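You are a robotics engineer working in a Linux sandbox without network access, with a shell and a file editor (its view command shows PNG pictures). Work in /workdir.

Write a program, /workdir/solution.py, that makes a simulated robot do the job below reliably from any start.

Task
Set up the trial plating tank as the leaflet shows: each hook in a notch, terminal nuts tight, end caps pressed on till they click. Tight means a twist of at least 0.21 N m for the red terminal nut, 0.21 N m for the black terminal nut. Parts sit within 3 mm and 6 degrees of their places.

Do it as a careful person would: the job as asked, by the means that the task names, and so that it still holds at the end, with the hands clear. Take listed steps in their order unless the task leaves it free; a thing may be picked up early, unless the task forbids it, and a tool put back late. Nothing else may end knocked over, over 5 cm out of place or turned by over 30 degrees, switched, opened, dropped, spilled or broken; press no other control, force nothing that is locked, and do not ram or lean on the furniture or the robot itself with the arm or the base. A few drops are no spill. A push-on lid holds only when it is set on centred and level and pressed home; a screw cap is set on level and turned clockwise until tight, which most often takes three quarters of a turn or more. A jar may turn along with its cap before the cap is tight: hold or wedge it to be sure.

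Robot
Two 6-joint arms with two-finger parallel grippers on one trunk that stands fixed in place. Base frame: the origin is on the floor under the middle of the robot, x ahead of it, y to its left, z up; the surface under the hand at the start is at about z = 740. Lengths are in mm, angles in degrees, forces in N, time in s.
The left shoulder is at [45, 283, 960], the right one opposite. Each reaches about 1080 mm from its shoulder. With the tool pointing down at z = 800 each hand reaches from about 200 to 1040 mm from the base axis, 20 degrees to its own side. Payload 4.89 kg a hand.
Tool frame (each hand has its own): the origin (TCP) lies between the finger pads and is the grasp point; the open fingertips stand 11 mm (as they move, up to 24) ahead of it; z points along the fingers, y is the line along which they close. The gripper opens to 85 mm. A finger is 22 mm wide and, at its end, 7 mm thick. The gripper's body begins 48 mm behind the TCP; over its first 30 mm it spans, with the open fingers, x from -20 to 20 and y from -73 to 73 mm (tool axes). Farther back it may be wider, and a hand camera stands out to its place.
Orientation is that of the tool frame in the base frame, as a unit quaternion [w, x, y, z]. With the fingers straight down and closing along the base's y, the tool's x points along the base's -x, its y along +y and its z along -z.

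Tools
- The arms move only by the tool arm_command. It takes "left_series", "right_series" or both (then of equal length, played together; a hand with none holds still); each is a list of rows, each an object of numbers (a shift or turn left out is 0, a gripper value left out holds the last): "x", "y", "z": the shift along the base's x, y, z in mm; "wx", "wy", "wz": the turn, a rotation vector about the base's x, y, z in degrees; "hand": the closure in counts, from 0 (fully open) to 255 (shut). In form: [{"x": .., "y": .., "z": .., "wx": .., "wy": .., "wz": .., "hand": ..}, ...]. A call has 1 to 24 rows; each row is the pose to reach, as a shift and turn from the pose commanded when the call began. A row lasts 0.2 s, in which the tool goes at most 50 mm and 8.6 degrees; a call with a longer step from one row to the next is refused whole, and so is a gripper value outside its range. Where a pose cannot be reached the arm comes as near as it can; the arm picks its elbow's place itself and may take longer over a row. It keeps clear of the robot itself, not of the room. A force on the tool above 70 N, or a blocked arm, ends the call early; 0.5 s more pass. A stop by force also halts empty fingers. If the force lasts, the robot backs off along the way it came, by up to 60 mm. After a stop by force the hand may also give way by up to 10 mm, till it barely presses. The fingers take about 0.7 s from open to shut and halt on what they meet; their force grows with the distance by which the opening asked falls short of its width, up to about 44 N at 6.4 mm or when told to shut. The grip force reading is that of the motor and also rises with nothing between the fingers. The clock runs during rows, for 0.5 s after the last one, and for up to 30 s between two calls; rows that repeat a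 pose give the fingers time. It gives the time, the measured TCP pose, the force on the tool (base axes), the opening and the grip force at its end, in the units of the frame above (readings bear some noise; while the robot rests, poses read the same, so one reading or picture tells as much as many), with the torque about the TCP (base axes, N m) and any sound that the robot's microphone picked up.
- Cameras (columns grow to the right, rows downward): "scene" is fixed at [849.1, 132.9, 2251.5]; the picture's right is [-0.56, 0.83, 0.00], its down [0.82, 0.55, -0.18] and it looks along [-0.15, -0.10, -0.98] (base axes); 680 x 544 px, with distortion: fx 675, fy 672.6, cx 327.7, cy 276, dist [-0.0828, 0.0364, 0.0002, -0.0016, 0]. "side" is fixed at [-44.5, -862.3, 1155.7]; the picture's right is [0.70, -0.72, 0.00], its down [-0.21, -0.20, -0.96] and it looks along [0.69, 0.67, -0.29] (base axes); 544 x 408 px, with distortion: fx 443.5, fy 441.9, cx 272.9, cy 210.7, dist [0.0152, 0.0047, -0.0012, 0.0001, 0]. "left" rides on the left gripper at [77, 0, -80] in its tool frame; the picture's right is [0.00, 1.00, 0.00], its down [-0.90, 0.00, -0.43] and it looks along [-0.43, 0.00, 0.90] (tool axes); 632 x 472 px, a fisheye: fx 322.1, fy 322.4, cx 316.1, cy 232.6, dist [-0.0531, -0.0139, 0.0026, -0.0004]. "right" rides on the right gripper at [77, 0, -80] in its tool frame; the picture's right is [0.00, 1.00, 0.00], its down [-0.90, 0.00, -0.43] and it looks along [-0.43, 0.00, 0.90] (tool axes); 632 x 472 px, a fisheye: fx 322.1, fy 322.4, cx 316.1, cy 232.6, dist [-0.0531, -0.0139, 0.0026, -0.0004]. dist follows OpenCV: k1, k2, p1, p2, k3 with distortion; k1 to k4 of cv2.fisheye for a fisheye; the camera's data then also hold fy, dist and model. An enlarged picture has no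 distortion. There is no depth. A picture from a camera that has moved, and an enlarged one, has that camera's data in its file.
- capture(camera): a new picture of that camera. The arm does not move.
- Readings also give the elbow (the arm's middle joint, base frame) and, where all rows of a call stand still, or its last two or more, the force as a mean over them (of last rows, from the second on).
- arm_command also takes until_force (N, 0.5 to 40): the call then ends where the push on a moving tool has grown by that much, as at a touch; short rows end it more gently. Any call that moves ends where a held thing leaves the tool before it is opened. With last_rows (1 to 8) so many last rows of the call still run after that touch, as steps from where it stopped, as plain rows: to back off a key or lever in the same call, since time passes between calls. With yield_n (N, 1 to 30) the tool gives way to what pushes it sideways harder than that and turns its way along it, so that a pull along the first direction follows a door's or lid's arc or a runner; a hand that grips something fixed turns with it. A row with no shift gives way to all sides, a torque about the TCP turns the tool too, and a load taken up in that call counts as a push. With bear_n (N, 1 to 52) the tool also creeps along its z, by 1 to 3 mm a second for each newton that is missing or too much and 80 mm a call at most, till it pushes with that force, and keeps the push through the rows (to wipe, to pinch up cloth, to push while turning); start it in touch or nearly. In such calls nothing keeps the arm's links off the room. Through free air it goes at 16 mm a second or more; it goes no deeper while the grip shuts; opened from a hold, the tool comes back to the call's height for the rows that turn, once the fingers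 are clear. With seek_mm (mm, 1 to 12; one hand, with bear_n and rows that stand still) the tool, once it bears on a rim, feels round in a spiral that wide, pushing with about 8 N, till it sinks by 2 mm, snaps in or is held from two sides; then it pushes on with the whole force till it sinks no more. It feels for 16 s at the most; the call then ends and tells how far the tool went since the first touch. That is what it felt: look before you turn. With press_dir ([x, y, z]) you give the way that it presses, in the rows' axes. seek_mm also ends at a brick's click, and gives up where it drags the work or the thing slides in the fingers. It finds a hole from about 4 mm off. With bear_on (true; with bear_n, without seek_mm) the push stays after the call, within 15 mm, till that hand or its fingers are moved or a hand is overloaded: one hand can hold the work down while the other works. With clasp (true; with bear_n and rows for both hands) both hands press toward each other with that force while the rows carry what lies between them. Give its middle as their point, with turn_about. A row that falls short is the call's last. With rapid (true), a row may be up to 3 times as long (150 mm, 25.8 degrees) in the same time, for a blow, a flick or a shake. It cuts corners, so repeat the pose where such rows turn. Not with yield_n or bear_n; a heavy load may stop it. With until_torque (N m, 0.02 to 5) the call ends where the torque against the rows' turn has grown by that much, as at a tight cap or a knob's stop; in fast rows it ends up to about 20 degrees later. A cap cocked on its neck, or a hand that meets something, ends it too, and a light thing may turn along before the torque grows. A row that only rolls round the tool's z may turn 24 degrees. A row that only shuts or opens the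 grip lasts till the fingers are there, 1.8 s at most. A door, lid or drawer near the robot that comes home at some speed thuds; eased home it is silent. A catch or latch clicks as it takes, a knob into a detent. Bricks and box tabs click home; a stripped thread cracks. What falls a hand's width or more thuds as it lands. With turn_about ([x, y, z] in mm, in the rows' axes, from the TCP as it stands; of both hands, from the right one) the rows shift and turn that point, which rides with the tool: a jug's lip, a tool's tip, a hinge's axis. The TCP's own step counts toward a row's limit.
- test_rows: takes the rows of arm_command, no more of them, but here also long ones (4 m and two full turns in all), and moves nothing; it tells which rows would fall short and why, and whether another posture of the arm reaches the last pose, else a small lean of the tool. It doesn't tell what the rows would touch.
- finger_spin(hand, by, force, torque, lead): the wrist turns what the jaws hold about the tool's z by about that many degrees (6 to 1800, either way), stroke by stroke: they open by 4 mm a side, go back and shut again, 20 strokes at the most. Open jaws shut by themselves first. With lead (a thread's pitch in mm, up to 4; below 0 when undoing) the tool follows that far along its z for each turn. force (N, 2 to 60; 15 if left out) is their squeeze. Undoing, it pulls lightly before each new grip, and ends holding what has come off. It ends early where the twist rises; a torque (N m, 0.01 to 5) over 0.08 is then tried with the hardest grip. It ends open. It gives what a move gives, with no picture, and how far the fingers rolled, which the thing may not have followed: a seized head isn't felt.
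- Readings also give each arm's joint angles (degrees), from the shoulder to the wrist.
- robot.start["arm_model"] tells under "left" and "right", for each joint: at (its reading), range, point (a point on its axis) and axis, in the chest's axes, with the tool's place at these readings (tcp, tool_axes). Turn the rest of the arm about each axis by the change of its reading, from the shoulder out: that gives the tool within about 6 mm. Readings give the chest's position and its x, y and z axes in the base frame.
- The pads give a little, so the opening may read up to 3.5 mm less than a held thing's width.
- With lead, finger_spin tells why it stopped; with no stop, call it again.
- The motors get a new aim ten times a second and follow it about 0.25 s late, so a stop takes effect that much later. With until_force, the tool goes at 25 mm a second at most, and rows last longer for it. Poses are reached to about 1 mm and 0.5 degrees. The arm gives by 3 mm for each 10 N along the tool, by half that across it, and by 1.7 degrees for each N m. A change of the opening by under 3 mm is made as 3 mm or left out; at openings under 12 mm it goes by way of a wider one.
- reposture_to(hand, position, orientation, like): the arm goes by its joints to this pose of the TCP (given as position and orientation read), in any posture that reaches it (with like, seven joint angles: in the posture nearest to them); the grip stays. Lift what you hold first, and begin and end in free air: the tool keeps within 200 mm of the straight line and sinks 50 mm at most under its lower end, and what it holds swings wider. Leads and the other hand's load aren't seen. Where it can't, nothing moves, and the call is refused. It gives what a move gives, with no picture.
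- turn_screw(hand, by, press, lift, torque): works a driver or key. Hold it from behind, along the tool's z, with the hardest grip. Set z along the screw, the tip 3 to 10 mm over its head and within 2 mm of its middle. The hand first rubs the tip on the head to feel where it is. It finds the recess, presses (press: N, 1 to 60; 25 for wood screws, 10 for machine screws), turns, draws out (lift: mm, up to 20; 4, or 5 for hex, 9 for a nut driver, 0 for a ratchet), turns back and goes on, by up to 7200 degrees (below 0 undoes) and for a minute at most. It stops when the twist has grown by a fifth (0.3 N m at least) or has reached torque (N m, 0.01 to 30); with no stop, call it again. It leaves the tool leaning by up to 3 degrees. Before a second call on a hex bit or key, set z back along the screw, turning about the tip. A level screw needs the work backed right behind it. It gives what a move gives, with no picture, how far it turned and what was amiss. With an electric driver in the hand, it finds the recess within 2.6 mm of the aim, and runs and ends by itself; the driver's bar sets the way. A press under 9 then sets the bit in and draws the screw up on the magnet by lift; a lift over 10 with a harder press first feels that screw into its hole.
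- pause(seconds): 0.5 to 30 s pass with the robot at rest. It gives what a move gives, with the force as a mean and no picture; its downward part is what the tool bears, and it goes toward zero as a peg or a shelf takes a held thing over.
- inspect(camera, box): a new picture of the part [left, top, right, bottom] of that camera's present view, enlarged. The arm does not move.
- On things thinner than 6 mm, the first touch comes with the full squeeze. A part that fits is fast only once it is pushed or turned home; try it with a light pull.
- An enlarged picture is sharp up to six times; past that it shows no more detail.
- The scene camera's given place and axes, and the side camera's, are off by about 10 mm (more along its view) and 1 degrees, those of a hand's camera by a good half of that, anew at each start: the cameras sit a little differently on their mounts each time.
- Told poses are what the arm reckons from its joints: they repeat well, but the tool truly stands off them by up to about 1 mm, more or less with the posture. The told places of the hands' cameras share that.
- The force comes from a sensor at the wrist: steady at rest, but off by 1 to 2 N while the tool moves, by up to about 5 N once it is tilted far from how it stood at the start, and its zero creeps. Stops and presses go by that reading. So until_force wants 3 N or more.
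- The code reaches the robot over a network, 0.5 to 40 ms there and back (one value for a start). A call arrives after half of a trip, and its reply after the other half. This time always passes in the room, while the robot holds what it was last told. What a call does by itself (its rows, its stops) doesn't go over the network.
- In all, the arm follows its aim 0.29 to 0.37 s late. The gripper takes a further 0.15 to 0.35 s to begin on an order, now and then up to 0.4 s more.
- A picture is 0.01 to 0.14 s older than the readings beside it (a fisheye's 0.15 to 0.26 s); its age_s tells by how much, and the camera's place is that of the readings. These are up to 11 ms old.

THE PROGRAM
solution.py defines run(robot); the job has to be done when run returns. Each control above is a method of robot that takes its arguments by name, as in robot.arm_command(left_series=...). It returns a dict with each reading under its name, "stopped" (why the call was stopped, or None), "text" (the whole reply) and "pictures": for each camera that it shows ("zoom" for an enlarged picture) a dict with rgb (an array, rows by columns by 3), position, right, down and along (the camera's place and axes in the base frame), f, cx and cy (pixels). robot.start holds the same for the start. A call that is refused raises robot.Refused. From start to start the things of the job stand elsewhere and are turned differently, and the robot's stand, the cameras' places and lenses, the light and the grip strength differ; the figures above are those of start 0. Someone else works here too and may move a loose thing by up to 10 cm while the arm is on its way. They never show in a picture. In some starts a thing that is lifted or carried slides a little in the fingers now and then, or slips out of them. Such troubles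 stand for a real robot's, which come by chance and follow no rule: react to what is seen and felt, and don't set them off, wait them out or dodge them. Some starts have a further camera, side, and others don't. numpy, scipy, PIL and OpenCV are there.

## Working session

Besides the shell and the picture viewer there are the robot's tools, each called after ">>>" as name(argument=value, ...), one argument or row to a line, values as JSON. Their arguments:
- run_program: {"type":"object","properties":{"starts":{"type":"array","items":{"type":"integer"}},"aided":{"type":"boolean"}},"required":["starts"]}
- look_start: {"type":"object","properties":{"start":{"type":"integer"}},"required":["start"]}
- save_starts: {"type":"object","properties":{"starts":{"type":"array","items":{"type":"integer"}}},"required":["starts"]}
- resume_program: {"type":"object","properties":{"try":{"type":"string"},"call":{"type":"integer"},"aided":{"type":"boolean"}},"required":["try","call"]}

Start 0 reads:
time_s: 0.0
left_position: [508.2, 236.0, 1104.2]
left_orientation: [0.0, 0.0, 1.0, 0.0]
left_ft_force: [0.0, 0.0, 0.0]
left_wrist_torque: [0.0, 0.0, 0.0]
left_opening: 85.1
left_grasp_force: 0.2
left_joint angles: [6.3, -3.3, 0.0, 98.9, 95.6, 90.0, 6.2]
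left_elbow: [34.9, 416.1, 1383.9]
right_position: [523.6, -199.0, 1119.1]
right_orientation: [0.0, 0.0, 1.0, 0.001]
right_ft_force: [0.0, 0.0, 0.0]
right_wrist_torque: [0.0, 0.0, 0.0]
right_opening: 85.1
right_grasp_force: 0.1
right_joint angles: [10.3, 0.6, 0.0, 92.9, 93.5, 89.9, 10.3]
right_elbow: [63.1, -412.1, 1384.9]
chest position: [0.1, 0.0, 959.9]
chest axes: [[1.0, 0.0004, 0.0], [-0.0004, 1.0, 0.0], [0.0, 0.0, 1.0]]
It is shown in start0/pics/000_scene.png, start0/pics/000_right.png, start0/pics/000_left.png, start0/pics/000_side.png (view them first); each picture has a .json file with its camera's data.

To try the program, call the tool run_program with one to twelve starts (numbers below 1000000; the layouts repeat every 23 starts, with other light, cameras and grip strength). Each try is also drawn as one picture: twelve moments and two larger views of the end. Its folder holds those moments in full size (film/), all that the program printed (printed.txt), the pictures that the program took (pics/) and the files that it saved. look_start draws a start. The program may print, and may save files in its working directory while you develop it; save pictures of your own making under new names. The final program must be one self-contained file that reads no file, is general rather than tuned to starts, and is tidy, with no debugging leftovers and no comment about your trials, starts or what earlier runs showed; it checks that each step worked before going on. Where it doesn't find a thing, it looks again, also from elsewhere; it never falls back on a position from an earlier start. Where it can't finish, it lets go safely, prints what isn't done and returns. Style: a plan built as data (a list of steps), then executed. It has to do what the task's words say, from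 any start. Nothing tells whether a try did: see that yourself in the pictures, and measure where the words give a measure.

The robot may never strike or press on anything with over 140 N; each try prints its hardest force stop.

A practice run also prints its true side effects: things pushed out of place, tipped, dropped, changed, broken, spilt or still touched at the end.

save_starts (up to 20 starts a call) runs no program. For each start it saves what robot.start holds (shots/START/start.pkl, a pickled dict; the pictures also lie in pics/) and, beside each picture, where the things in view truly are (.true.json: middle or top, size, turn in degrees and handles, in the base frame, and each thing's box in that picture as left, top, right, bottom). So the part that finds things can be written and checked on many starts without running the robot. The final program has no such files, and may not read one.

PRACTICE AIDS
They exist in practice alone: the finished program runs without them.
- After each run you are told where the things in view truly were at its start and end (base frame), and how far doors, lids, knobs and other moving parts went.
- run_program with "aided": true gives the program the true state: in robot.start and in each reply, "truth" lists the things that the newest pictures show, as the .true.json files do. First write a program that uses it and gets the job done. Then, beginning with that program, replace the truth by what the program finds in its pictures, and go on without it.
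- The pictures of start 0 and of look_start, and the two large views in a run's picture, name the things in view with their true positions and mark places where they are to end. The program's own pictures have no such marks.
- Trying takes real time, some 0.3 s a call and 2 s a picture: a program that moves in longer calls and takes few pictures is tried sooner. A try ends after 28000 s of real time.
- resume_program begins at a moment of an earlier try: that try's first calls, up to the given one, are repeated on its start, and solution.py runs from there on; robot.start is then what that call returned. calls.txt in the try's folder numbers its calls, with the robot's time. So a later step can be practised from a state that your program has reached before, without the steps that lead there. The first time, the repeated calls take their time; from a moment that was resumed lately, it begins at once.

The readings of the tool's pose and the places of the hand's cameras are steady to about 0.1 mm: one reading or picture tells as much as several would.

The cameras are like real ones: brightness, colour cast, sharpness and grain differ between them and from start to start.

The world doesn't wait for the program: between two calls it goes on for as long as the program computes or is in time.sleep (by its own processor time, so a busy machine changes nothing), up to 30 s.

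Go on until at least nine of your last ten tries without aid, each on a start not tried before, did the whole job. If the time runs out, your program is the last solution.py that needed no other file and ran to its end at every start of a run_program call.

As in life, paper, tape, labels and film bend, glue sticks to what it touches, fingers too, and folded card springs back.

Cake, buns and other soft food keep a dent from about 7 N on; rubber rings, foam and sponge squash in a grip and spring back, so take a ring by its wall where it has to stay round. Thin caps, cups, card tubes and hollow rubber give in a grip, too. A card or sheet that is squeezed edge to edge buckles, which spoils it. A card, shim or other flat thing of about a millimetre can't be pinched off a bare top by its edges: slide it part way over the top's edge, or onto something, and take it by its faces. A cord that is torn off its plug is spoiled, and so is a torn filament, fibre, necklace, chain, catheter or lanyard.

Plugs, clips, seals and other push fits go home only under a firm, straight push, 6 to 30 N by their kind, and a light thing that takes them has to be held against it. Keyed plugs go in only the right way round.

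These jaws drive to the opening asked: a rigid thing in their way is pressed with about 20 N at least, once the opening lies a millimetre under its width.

```bash
cd /workdir; ls -laR . | head -60; cat start0/pics/*.json; nproc; python3 -V
```

```text
.:
total 16
drwxr-xr-x  4 agent agent 4096 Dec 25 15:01 .
drwxr-xr-x 22 root  root  4096 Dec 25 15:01 ..
drwxr-xr-x  2 agent agent 4096 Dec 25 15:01 pics
drwxr-xr-x  3 agent agent 4096 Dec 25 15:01 start0

./pics:
total 8
drwxr-xr-x 2 agent agent 4096 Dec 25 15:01 .
drwxr-xr-x 4 agent agent 4096 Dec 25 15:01 ..

./start0:
total 12
drwxr-xr-x 3 agent agent 4096 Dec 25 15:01 .
drwxr-xr-x 4 agent agent 4096 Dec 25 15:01 ..
drwxr-xr-x 2 agent agent 4096 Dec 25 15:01 pics

./start0/pics:
total 1600
drwxr-xr-x 2 agent agent   4096 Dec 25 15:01 .
drwxr-xr-x 3 agent agent   4096 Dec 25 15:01 ..
-rw-r--r-- 1 agent agent    271 Jan  1  1970 000_left.json
-rw-r--r-- 1 agent agent 361486 Jan  1  1970 000_left.png
-rw-r--r-- 1 agent agent    271 Jan  1  1970 000_right.json
-rw-r--r-- 1 agent agent 376921 Jan  1  1970 000_right.png
-rw-r--r-- 1 agent agent    275 Jan  1  1970 000_scene.json
-rw-r--r-- 1 agent agent 561212 Jan  1  1970 000_scene.png
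-rw-r--r-- 1 agent agent    274 Jan  1  1970 000_side.json
-rw-r--r-- 1 agent agent 302644 Jan  1  1970 000_side.png
{"position": [430.9, 236.7, 1184.5], "right": [-0.0018, 1.0, 0.0033], "down": [0.9034, 0.0001, 0.4288], "along": [0.4288, 0.0037, -0.9034], "f": 322.1, "cx": 316.1, "cy": 232.6, "fy": 322.4, "dist": [-0.0531, -0.0139, 0.0026, -0.0004], "model": "fisheye", "age_s": 0.237}{"position": [446.7, -197.6, 1198.7], "right": [-0.002, 1.0, 0.0046], "down": [0.9031, -0.0002, 0.4294], "along": [0.4294, 0.005, -0.9031], "f": 322.1, "cx": 316.1, "cy": 232.6, "fy": 322.4, "dist": [-0.0531, -0.0139, 0.0026, -0.0004], "model": "fisheye", "age_s": 0.192}{"position": [849.1, 132.9, 2251.5], "right": [-0.5584, 0.8295, 0.0], "down": [0.8166, 0.5497, -0.1758], "along": [-0.1458, -0.0982, -0.9844], "f": 675.0, "cx": 327.7, "cy": 276.0, "fy": 672.6, "dist": [-0.0828, 0.0364, 0.0002, -0.0016, 0], "model": "radial", "age_s": 0.024}{"position": [-44.5, -862.3, 1155.7], "right": [0.6962, -0.7179, 0.0], "down": [-0.2091, -0.2028, -0.9566], "along": [0.6868, 0.666, -0.2913], "f": 443.5, "cx": 272.9, "cy": 210.7, "fy": 441.9, "dist": [0.0152, 0.0047, -0.0012, 0.0001, 0], "model": "radial", "age_s": 0.019}2
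Python 3.13.15
```

View /workdir/start0/pics/000_scene.png

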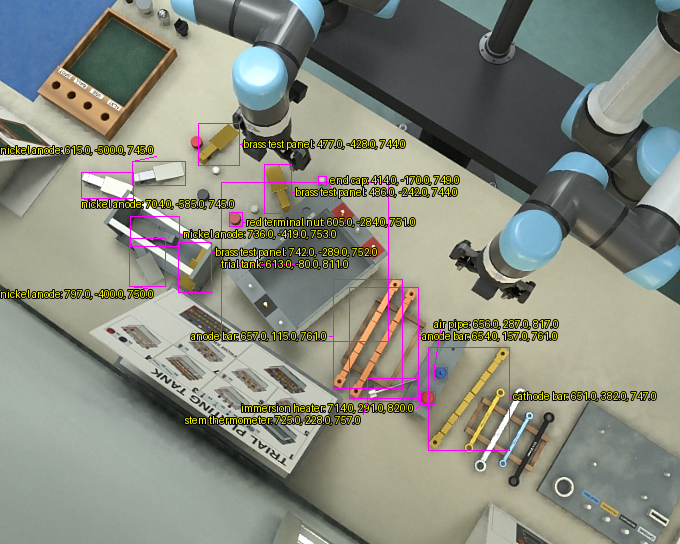

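View /workdir/start0/pics/000_right.png

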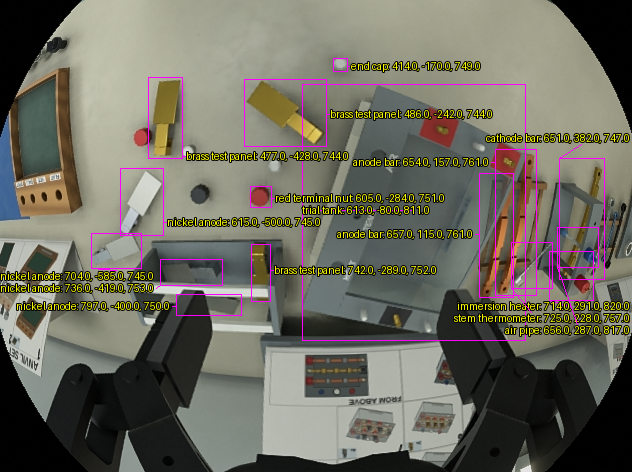

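View /workdir/start0/pics/000_left.png

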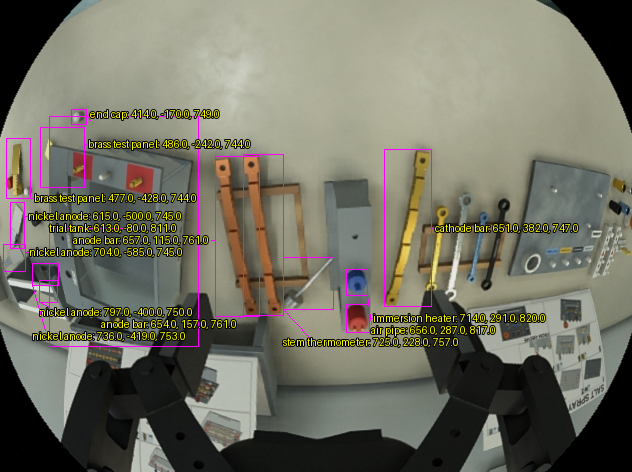

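View /workdir/start0/pics/000_side.png

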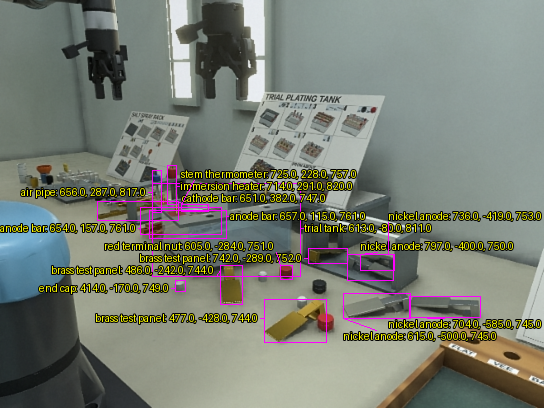

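>>> save_starts(
  starts=[0,1,2,3,4,5,6,7,8,9,10,11,12,13,14,15,16,17,18,19],
)

```text
shots/0: start.pkl, pics/000_scene.true.json, pics/000_right.true.json, pics/000_left.true.json, pics/000_side.true.json
shots/1: start.pkl, pics/000_scene.true.json, pics/000_right.true.json, pics/000_left.true.json, pics/000_side.true.json
shots/2: start.pkl, pics/000_scene.true.json, pics/000_right.true.json, pics/000_left.true.json, pics/000_side.true.json
shots/3: start.pkl, pics/000_scene.true.json, pics/000_right.true.json, pics/000_left.true.json, pics/000_side.true.json
shots/4: start.pkl, pics/000_scene.true.json, pics/000_right.true.json, pics/000_left.true.json, pics/000_side.true.json
shots/5: start.pkl, pics/000_scene.true.json, pics/000_right.true.json, pics/000_left.true.json, pics/000_side.true.json
shots/6: start.pkl, pics/000_scene.true.json, pics/000_right.true.json, pics/000_left.true.json, pics/000_side.true.json
shots/7: start.pkl, pics/000_scene.true.json, pics/000_right.true.json, pics/000_left.true.json, pics/000_side.true.json
shots/8: start.pkl, pics/000_scene.true.json, pics/000_right.true.json, pics/000_left.true.json, pics/000_side.true.json
shots/9: start.pkl, pics/000_scene.true.json, pics/000_right.true.json, pics/000_left.true.json, pics/000_side.true.json
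shots/10: start.pkl, pics/000_scene.true.json, pics/000_right.true.json, pics/000_left.true.json, pics/000_side.true.json
shots/11: start.pkl, pics/000_scene.true.json, pics/000_right.true.json, pics/000_left.true.json, pics/000_side.true.json
shots/12: start.pkl, pics/000_scene.true.json, pics/000_right.true.json, pics/000_left.true.json, pics/000_side.true.json
shots/13: start.pkl, pics/000_scene.true.json, pics/000_right.true.json, pics/000_left.true.json, pics/000_side.true.json
shots/14: start.pkl, pics/000_scene.true.json, pics/000_right.true.json, pics/000_left.true.json, pics/000_side.true.json
shots/15: start.pkl, pics/000_scene.true.json, pics/000_right.true.json, pics/000_left.true.json, pics/000_side.true.json
shots/16: start.pkl, pics/000_scene.true.json, pics/000_right.true.json, pics/000_left.true.json, pics/000_side.true.json
shots/17: start.pkl, pics/000_scene.true.json, pics/000_right.true.json, pics/000_left.true.json, pics/000_side.true.json
shots/18: start.pkl, pics/000_scene.true.json, pics/000_right.true.json, pics/000_left.true.json, pics/000_side.true.json
shots/19: start.pkl, pics/000_scene.true.json, pics/000_right.true.json, pics/000_left.true.json, pics/000_side.true.json
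```

>>> save_starts(
  starts=[20,21,22],
)

```text
shots/20: start.pkl, pics/000_scene.true.json, pics/000_right.true.json, pics/000_left.true.json, pics/000_side.true.json
shots/21: start.pkl, pics/000_scene.true.json, pics/000_right.true.json, pics/000_left.true.json, pics/000_side.true.json
shots/22: start.pkl, pics/000_scene.true.json, pics/000_right.true.json, pics/000_left.true.json, pics/000_side.true.json
```

```bash
cd /workdir; ls shots/0 shots/0/pics; cat shots/0/pics/000_scene.true.json; echo; python3 -c "
import pickle
s=pickle.load(open('shots/0/start.pkl','rb'))
for k,v in s.items():
    if k=='pictures':
        for c,p in v.items(): print(c,{a:(b if a!='rgb' else b.shape) for a,b in p.items()})
    else: print(k,repr(v))
"; pip list 2>/dev/null; free -g
```

```text
shots/0:
pics
start.pkl

shots/0/pics:
000_left.json
000_left.png
000_left.true.json
000_right.json
000_right.png
000_right.true.json
000_scene.json
000_scene.png
000_scene.true.json
000_side.json
000_side.png
000_side.true.json
{"time_s": 0.0, "things": [{"name": "trial tank", "centre": [613.0, -80.0, 811.0], "size": [290.0, 209.0, 142.0], "yaw": 164.0, "tilt": 0, "foot_top_z": [740.0, 882.0], "box": [221, 182, 388, 341]}, {"name": "anode bar", "centre": [657.0, 115.0, 761.0], "size": [274.0, 20.0, 15.0], "yaw": 4.0, "tilt": 0, "foot_top_z": [754.0, 769.0], "box": [333, 279, 402, 388]}, {"name": "nickel anode", "centre": [704.0, -585.0, 745.0], "size": [38.0, 23.0, 116.0], "yaw": 16.0, "tilt": 78, "foot_top_z": [721.0, 769.0], "box": [81, 172, 133, 198]}, {"name": "nickel anode", "centre": [797.0, -400.0, 750.0], "size": [38.0, 23.0, 116.0], "yaw": -27.0, "tilt": 73, "foot_top_z": [721.0, 778.0], "box": [129, 238, 165, 286]}, {"name": "cathode bar", "centre": [651.0, 382.0, 747.0], "size":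 [274.0, 20.0, 15.0], "yaw": 175.0, "tilt": 0, "foot_top_z": [740.0, 755.0], "box": [428, 347, 509, 450]}, {"name": "brass test panel", "centre": [486.0, -242.0, 744.0], "size": [38.0, 23.0, 116.0], "yaw": 143.0, "tilt": 77, "foot_top_z": [720.0, 769.0], "box": [264, 164, 291, 213]}, {"name": "brass test panel", "centre": [742.0, -289.0, 752.0], "size": [38.0, 23.0, 116.0], "yaw": -88.0, "tilt": 76, "foot_top_z": [726.0, 777.0], "box": [178, 242, 211, 292]}, {"name": "brass test panel", "centre": [477.0, -428.0, 744.0], "size": [38.0, 23.0, 116.0], "yaw": 84.0, "tilt": 77, "foot_top_z": [720.0, 769.0], "box": [198, 123, 239, 165]}, {"name": "anode bar", "centre": [654.0, 157.0, 761.0], "size": [274.0, 20.0, 15.0], "yaw": 4.0, "tilt": 0, "foot_top_z": [754.0, 769.0], "box": [349, 287, 418, 398]}, {"name": "nickel anode", "centre": [615.0, -500.0, 745.0], "size": [38.0, 23.0, 116.0], "yaw": 51.0, "tilt": 78, "foot_top_z": [721.0, 769.0], "box": [132, 161, 185, 185]}, {"name": "nickel anode", "centre": [736.0, -419.0, 753.0], "size": [38.0, 23.0, 116.0], "yaw": -169.0, "tilt": 78, "foot_top_z": [729.0, 777.0], "box": [130, 216, 179, 246]}, {"name": "immersion heater", "centre": [714.0, 291.0, 820.0], "size": [26.0, 26.0, 136.0], "yaw": -86.0, "tilt": 0, "foot_top_z": [752.0, 888.0], "box": [420, 391, 435, 404]}, {"name": "stem thermometer", "centre": [725.0, 228.0, 757.0], "size": [32.0, 32.0, 113.0], "yaw": 51.0, "tilt": 91, "foot_top_z": [739.0, 776.0], "box": [367, 378, 418, 401]}, {"name": "air pipe", "centre": [656.0, 287.0, 817.0], "size": [24.0, 24.0, 130.0], "yaw": -86.0, "tilt": 0, "foot_top_z": [752.0, 882.0], "box": [434, 367, 447, 379]}, {"name": "red terminal nut", "centre": [605.0, -284.0, 751.0], "size": [28.0, 27.0, 22.0], "yaw": 76.0, "tilt": 0, "foot_top_z":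 [740.0, 762.0], "box": [229, 212, 242, 226]}, {"name": "end cap", "centre": [414.0, -170.0, 749.0], "size": [18.0, 18.0, 18.0], "yaw": 114.0, "tilt": 0, "foot_top_z": [740.0, 758.0], "box": [318, 176, 326, 185]}]}
stopped None
text 'time_s: 0.0\nleft_position: [508.2, 236.0, 1104.2]\nleft_orientation: [0.0, 0.0, 1.0, 0.0]\nleft_ft_force: [0.0, 0.0, 0.0]\nleft_wrist_torque: [0.0, 0.0, 0.0]\nleft_opening: 85.1\nleft_grasp_force: 0.2\nleft_joint angles: [6.3, -3.3, 0.0, 98.9, 95.6, 90.0, 6.2]\nleft_elbow: [34.9, 416.1, 1383.9]\nright_position: [523.6, -199.0, 1119.1]\nright_orientation: [0.0, 0.0, 1.0, 0.001]\nright_ft_force: [0.0, 0.0, 0.0]\nright_wrist_torque: [0.0, 0.0, 0.0]\nright_opening: 85.1\nright_grasp_force: 0.1\nright_joint angles: [10.3, 0.6, 0.0, 92.9, 93.5, 89.9, 10.3]\nright_elbow: [63.1, -412.1, 1384.9]\nchest position: [0.1, 0.0, 959.9]\nchest axes: [[1.0, 0.0004, 0.0], [-0.0004, 1.0, 0.0], [0.0, 0.0, 1.0]]'
time_s 0.0
left_position [508.2, 236.0, 1104.2]
left_orientation [0.0, 0.0, 1.0, 0.0]
left_ft_force [0.0, 0.0, 0.0]
left_wrist_torque [0.0, 0.0, 0.0]
left_opening 85.1
left_grasp_force 0.2
left_joint angles [6.3, -3.3, 0.0, 98.9, 95.6, 90.0, 6.2]
left_elbow [34.9, 416.1, 1383.9]
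right_position [523.6, -199.0, 1119.1]
right_orientation [0.0, 0.0, 1.0, 0.001]
right_ft_force [0.0, 0.0, 0.0]
right_wrist_torque [0.0, 0.0, 0.0]
right_opening 85.1
right_grasp_force 0.1
right_joint angles [10.3, 0.6, 0.0, 92.9, 93.5, 89.9, 10.3]
right_elbow [63.1, -412.1, 1384.9]
chest position [0.1, 0.0, 959.9]
chest axes [[1.0, 0.0004, 0.0], [-0.0004, 1.0, 0.0], [0.0, 0.0, 1.0]]
scene {'position': array([ 849.1,  132.9, 2251.5]), 'right': array([-0.5584,  0.8295,  0.    ]), 'down': array([ 0.8166,  0.5497, -0.1758]), 'along': array([-0.1458, -0.0982, -0.9844]), 'f': 675.0, 'cx': 327.7, 'cy': 276.0, 'fy': 672.6, 'dist': array([-0.0828,  0.0364,  0.0002, -0.0016,  0.    ]), 'model': 'radial', 'age_s': 0.024, 'rgb': (544, 680, 3)}
right {'position': array([ 446.7, -197.6, 1198.7]), 'right': array([-0.002 ,  1.    ,  0.0046]), 'down': array([ 9.031e-01, -2.000e-04,  4.294e-01]), 'along': array([ 0.4294,  0.005 , -0.9031]), 'f': 322.1, 'cx': 316.1, 'cy': 232.6, 'fy': 322.4, 'dist': array([-0.0531, -0.0139,  0.0026, -0.0004]), 'model': 'fisheye', 'age_s': 0.192, 'rgb': (472, 632, 3)}
left {'position': array([ 430.9,  236.7, 1184.5]), 'right': array([-0.0018,  1.    ,  0.0033]), 'down': array([9.034e-01, 1.000e-04, 4.288e-01]), 'along': array([ 0.4288,  0.0037, -0.9034]), 'f': 322.1, 'cx': 316.1, 'cy': 232.6, 'fy': 322.4, 'dist': array([-0.0531, -0.0139,  0.0026, -0.0004]), 'model': 'fisheye', 'age_s': 0.237, 'rgb': (472, 632, 3)}
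side {'position': array([ -44.5, -862.3, 1155.7]), 'right': array([ 0.6962, -0.7179,  0.    ]), 'down': array([-0.2091, -0.2028, -0.9566]), 'along': array([ 0.6868,  0.666 , -0.2913]), 'f': 443.5, 'cx': 272.9, 'cy': 210.7, 'fy': 441.9, 'dist': array([ 0.0152,  0.0047, -0.0012,  0.0001,  0.    ]), 'model': 'radial', 'age_s': 0.019, 'rgb': (408, 544, 3)}
arm_model {'left': {'at': [6.26, -3.29, 0.0, 98.87, 95.57, 90.0, 6.25], 'range': [[-170.0, 170.0], [-95.0, 112.0], [0.0, 0.0], [2.0, 164.0], [-66.0, 273.0], [-170.0, 170.0], [-175.0, 175.0]], 'point': [[60.0, 420.0, 0.0], [45.0, 282.8, 0.0], [45.0, 282.8, 0.0], [35.0, 415.7, 424.3], [422.8, 373.2, 386.2], [408.9, 246.9, 386.2], [508.3, 236.0, 286.2]], 'axis': [[0.0, 0.0, -1.0], [0.109, 0.994, 0.0], [0.0, 0.0, 0.0], [0.109, 0.994, 0.0], [-0.109, -0.994, 0.0], [0.994, -0.109, -0.0001], [0.0001, 0.0, 1.0]], 'slides': [False, False, False, False, False, False, False], 'tcp': [508.3, 236.0, 144.2], 'tool_axes': [[-1.0, 0.0001, 0.0001], [0.0001, 1.0, 0.0], [-0.0001, 0.0, -1.0]]}, 'right': {'at': [10.32, 0.59, 0.0, 92.9, 93.53, 89.95, 10.31], 'range': [[-170.0, 170.0], [-95.0, 112.0], [0.0, 0.0], [2.0, 164.0], [-66.0, 273.0], [-170.0, 170.0], [-175.0, 175.0]], 'point': [[60.0, -420.0, 0.0], [35.3, -284.2, 0.0], [35.3, -284.2, 0.0], [63.1, -412.3, 425.0], [448.0, -342.2, 401.1], [425.3, -217.3, 401.1], [523.7, -199.3, 301.1]], 'axis': [[0.0, 0.0, 1.0], [-0.1791, 0.9838, 0.0], [0.0, 0.0, 0.0], [-0.1791, 0.9838, 0.0], [0.1791, -0.9838, 0.0], [-0.9838, -0.1791, -0.0005], [0.0003, 0.001, -1.0]], 'slides': [False, False, False, False, False, False, False], 'tcp': [523.7, -199.1, 159.1], 'tool_axes': [[-1.0, -0.0001, -0.0003], [-0.0001, 1.0, 0.001], [0.0003, 0.001, -1.0]]}}
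               total        used        free      shared  buff/cache   available
Mem:               3           0           3           0           0           3
Swap:              0           0           0
```

```bash
cd /workdir; mkdir -p w; python3 - <<'E'
import json,glob
from PIL import Image
for s in range(23):
    seen={}
    for c in ['scene','left','right','side']:
        try: t=json.load(open(f'shots/{s}/pics/000_{c}.true.json'))
        except: continue
        for th in t['things']:
            seen[(th['name'],tuple(th['centre']))]=th
    print('==',s)
    for k in sorted(seen):
        th=seen[k]; print('   ',th['name'],th['centre'],th['yaw'],th['tilt'],th['size'] if s<1 or 'tank' in th['name'] else '', {a:b for a,b in th.items() if a not in('name','centre','yaw','tilt','size','box','foot_top_z')} or '')
    if s>=3: break
for g in range(4):
    im=Image.new('RGB',(680*3,544*2))
    for i in range(6):
        s=g*6+i
        if s<23: im.paste(Image.open(f'shots/{s}/pics/000_scene.png'),(680*(i%3),544*(i//3)))
    im.save(f'w/scenes{g}.png')
E
python3 -c "import cv2,scipy,numpy;print(cv2.__version__,scipy.__version__,numpy.__version__)"; python3 -c "import torch"; python3 -c "import sklearn"; python3 -c "import numba"; which gcc g++ cc
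```

```text
== 0
    air pipe [656.0, 287.0, 817.0] -86.0 0 [24.0, 24.0, 130.0] 
    anode bar [654.0, 157.0, 761.0] 4.0 0 [274.0, 20.0, 15.0] 
    anode bar [657.0, 115.0, 761.0] 4.0 0 [274.0, 20.0, 15.0] 
    brass test panel [477.0, -428.0, 744.0] 84.0 77 [38.0, 23.0, 116.0] 
    brass test panel [486.0, -242.0, 744.0] 143.0 77 [38.0, 23.0, 116.0] 
    brass test panel [742.0, -289.0, 752.0] -88.0 76 [38.0, 23.0, 116.0] 
    cathode bar [651.0, 382.0, 747.0] 175.0 0 [274.0, 20.0, 15.0] 
    end cap [414.0, -170.0, 749.0] 114.0 0 [18.0, 18.0, 18.0] 
    immersion heater [714.0, 291.0, 820.0] -86.0 0 [26.0, 26.0, 136.0] 
    nickel anode [615.0, -500.0, 745.0] 51.0 78 [38.0, 23.0, 116.0] 
    nickel anode [704.0, -585.0, 745.0] 16.0 78 [38.0, 23.0, 116.0] 
    nickel anode [736.0, -419.0, 753.0] -169.0 78 [38.0, 23.0, 116.0] 
    nickel anode [797.0, -400.0, 750.0] -27.0 73 [38.0, 23.0, 116.0] 
    red terminal nut [605.0, -284.0, 751.0] 76.0 0 [28.0, 27.0, 22.0] 
    stem thermometer [725.0, 228.0, 757.0] 51.0 91 [32.0, 32.0, 113.0] 
    trial tank [613.0, -80.0, 811.0] 164.0 0 [290.0, 209.0, 142.0] 
== 1
    air pipe [567.0, 226.0, 817.0] -80.0 0  
    anode bar [655.0, 64.0, 761.0] 8.0 0  
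    anode bar [661.0, 22.0, 761.0] 8.0 0  
    brass test panel [467.0, -106.0, 761.0] -99.0 101  
    brass test panel [522.0, -407.0, 752.0] 78.0 90  
    brass test panel [745.0, -472.0, 750.0] -129.0 72  
    cathode bar [649.0, 105.0, 761.0] 8.0 0  
    end cap [397.0, -133.0, 749.0] -99.0 0  
    immersion heater [624.0, 236.0, 820.0] -80.0 0  
    nickel anode [507.0, -483.0, 745.0] 153.0 78  
    nickel anode [699.0, -401.0, 750.0] -100.0 73  
    nickel anode [764.0, -362.0, 779.0] -93.0 41  
    nickel anode [768.0, -178.0, 745.0] -11.0 78  
    red terminal nut [442.0, -287.0, 751.0] 117.0 0  
    stem thermometer [716.0, 343.0, 762.0] -50.0 96  
    trial tank [621.0, -178.0, 811.0] -93.0 0 [290.0, 209.0, 142.0] 
== 2
    air pipe [695.0, 300.0, 817.0] -90.0 0  
    anode bar [632.0, 137.0, 761.0] 5.0 0  
    anode bar [637.0, 378.0, 747.0] -170.0 0  
    brass test panel [553.0, -451.0, 744.0] -77.0 77  
    brass test panel [663.0, -319.0, 747.0] -7.0 82  
    brass test panel [875.0, -485.0, 744.0] 105.0 77  
    cathode bar [624.0, 221.0, 761.0] 5.0 0  
    end cap [423.0, -145.0, 749.0] 25.0 0  
    immersion heater [753.0, 300.0, 820.0] -90.0 0  
    nickel anode [617.0, -416.0, 745.0] -139.0 78  
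    nickel anode [801.0, -414.0, 754.0] 162.0 90  
    nickel anode [822.0, -252.0, 787.0] 90.0 28  
    nickel anode [879.0, -381.0, 752.0] -134.0 90  
    red terminal nut [473.0, -111.0, 751.0] -59.0 0  
    stem thermometer [637.0, 300.0, 808.0] -90.0 0  
    trial tank [662.0, -75.0, 811.0] -90.0 0 [290.0, 209.0, 142.0] 
== 3
    air pipe [645.0, 394.0, 817.0] -87.0 0  
    anode bar [575.0, 267.0, 757.0] 177.0 4  
    anode bar [720.0, 207.0, 761.0] -2.0 0  
    brass test panel [552.0, -304.0, 744.0] 117.0 77  
    brass test panel [585.0, -415.0, 744.0] -45.0 77  
    brass test panel [867.0, -409.0, 754.0] 49.0 90  
    cathode bar [721.0, 320.0, 747.0] -2.0 0  
    end cap [495.0, -64.0, 749.0] 158.0 0  
    immersion heater [702.0, 398.0, 820.0] -87.0 0  
    nickel anode [539.0, -198.0, 745.0] -29.0 78  
    nickel anode [588.0, -171.0, 745.0] -158.0 78  
    nickel anode [733.0, -399.0, 745.0] 98.0 78  
    nickel anode [739.0, -466.0, 745.0] 11.0 78  
    red terminal nut [389.0, -35.0, 751.0] 60.0 0  
    stem thermometer [765.0, 522.0, 796.0] 124.0 180  
    trial tank [583.0, 51.0, 811.0] -4.0 0 [290.0, 209.0, 142.0] 
4.12.0 1.16.1 2.3.5Traceback (most recent call last):
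  File "<string>", line 1, in <module>
    import torch
ModuleNotFoundError: No module named 'torch'
Traceback (most recent call last):
  File "<string>", line 1, in <module>
    import sklearn
ModuleNotFoundError: No module named 'sklearn'
Traceback (most recent call last):
  File "<string>", line 1, in <module>
    import numba
ModuleNotFoundError: No module named 'numba'
which: no gcc in (/usr/local/sbin:/usr/local/bin:/usr/sbin:/usr/bin:/sbin:/bin)
which: no g++ in (/usr/local/sbin:/usr/local/bin:/usr/sbin:/usr/bin:/sbin:/bin)
which: no cc in (/usr/local/sbin:/usr/local/bin:/usr/sbin:/usr/bin:/sbin:/bin)
```

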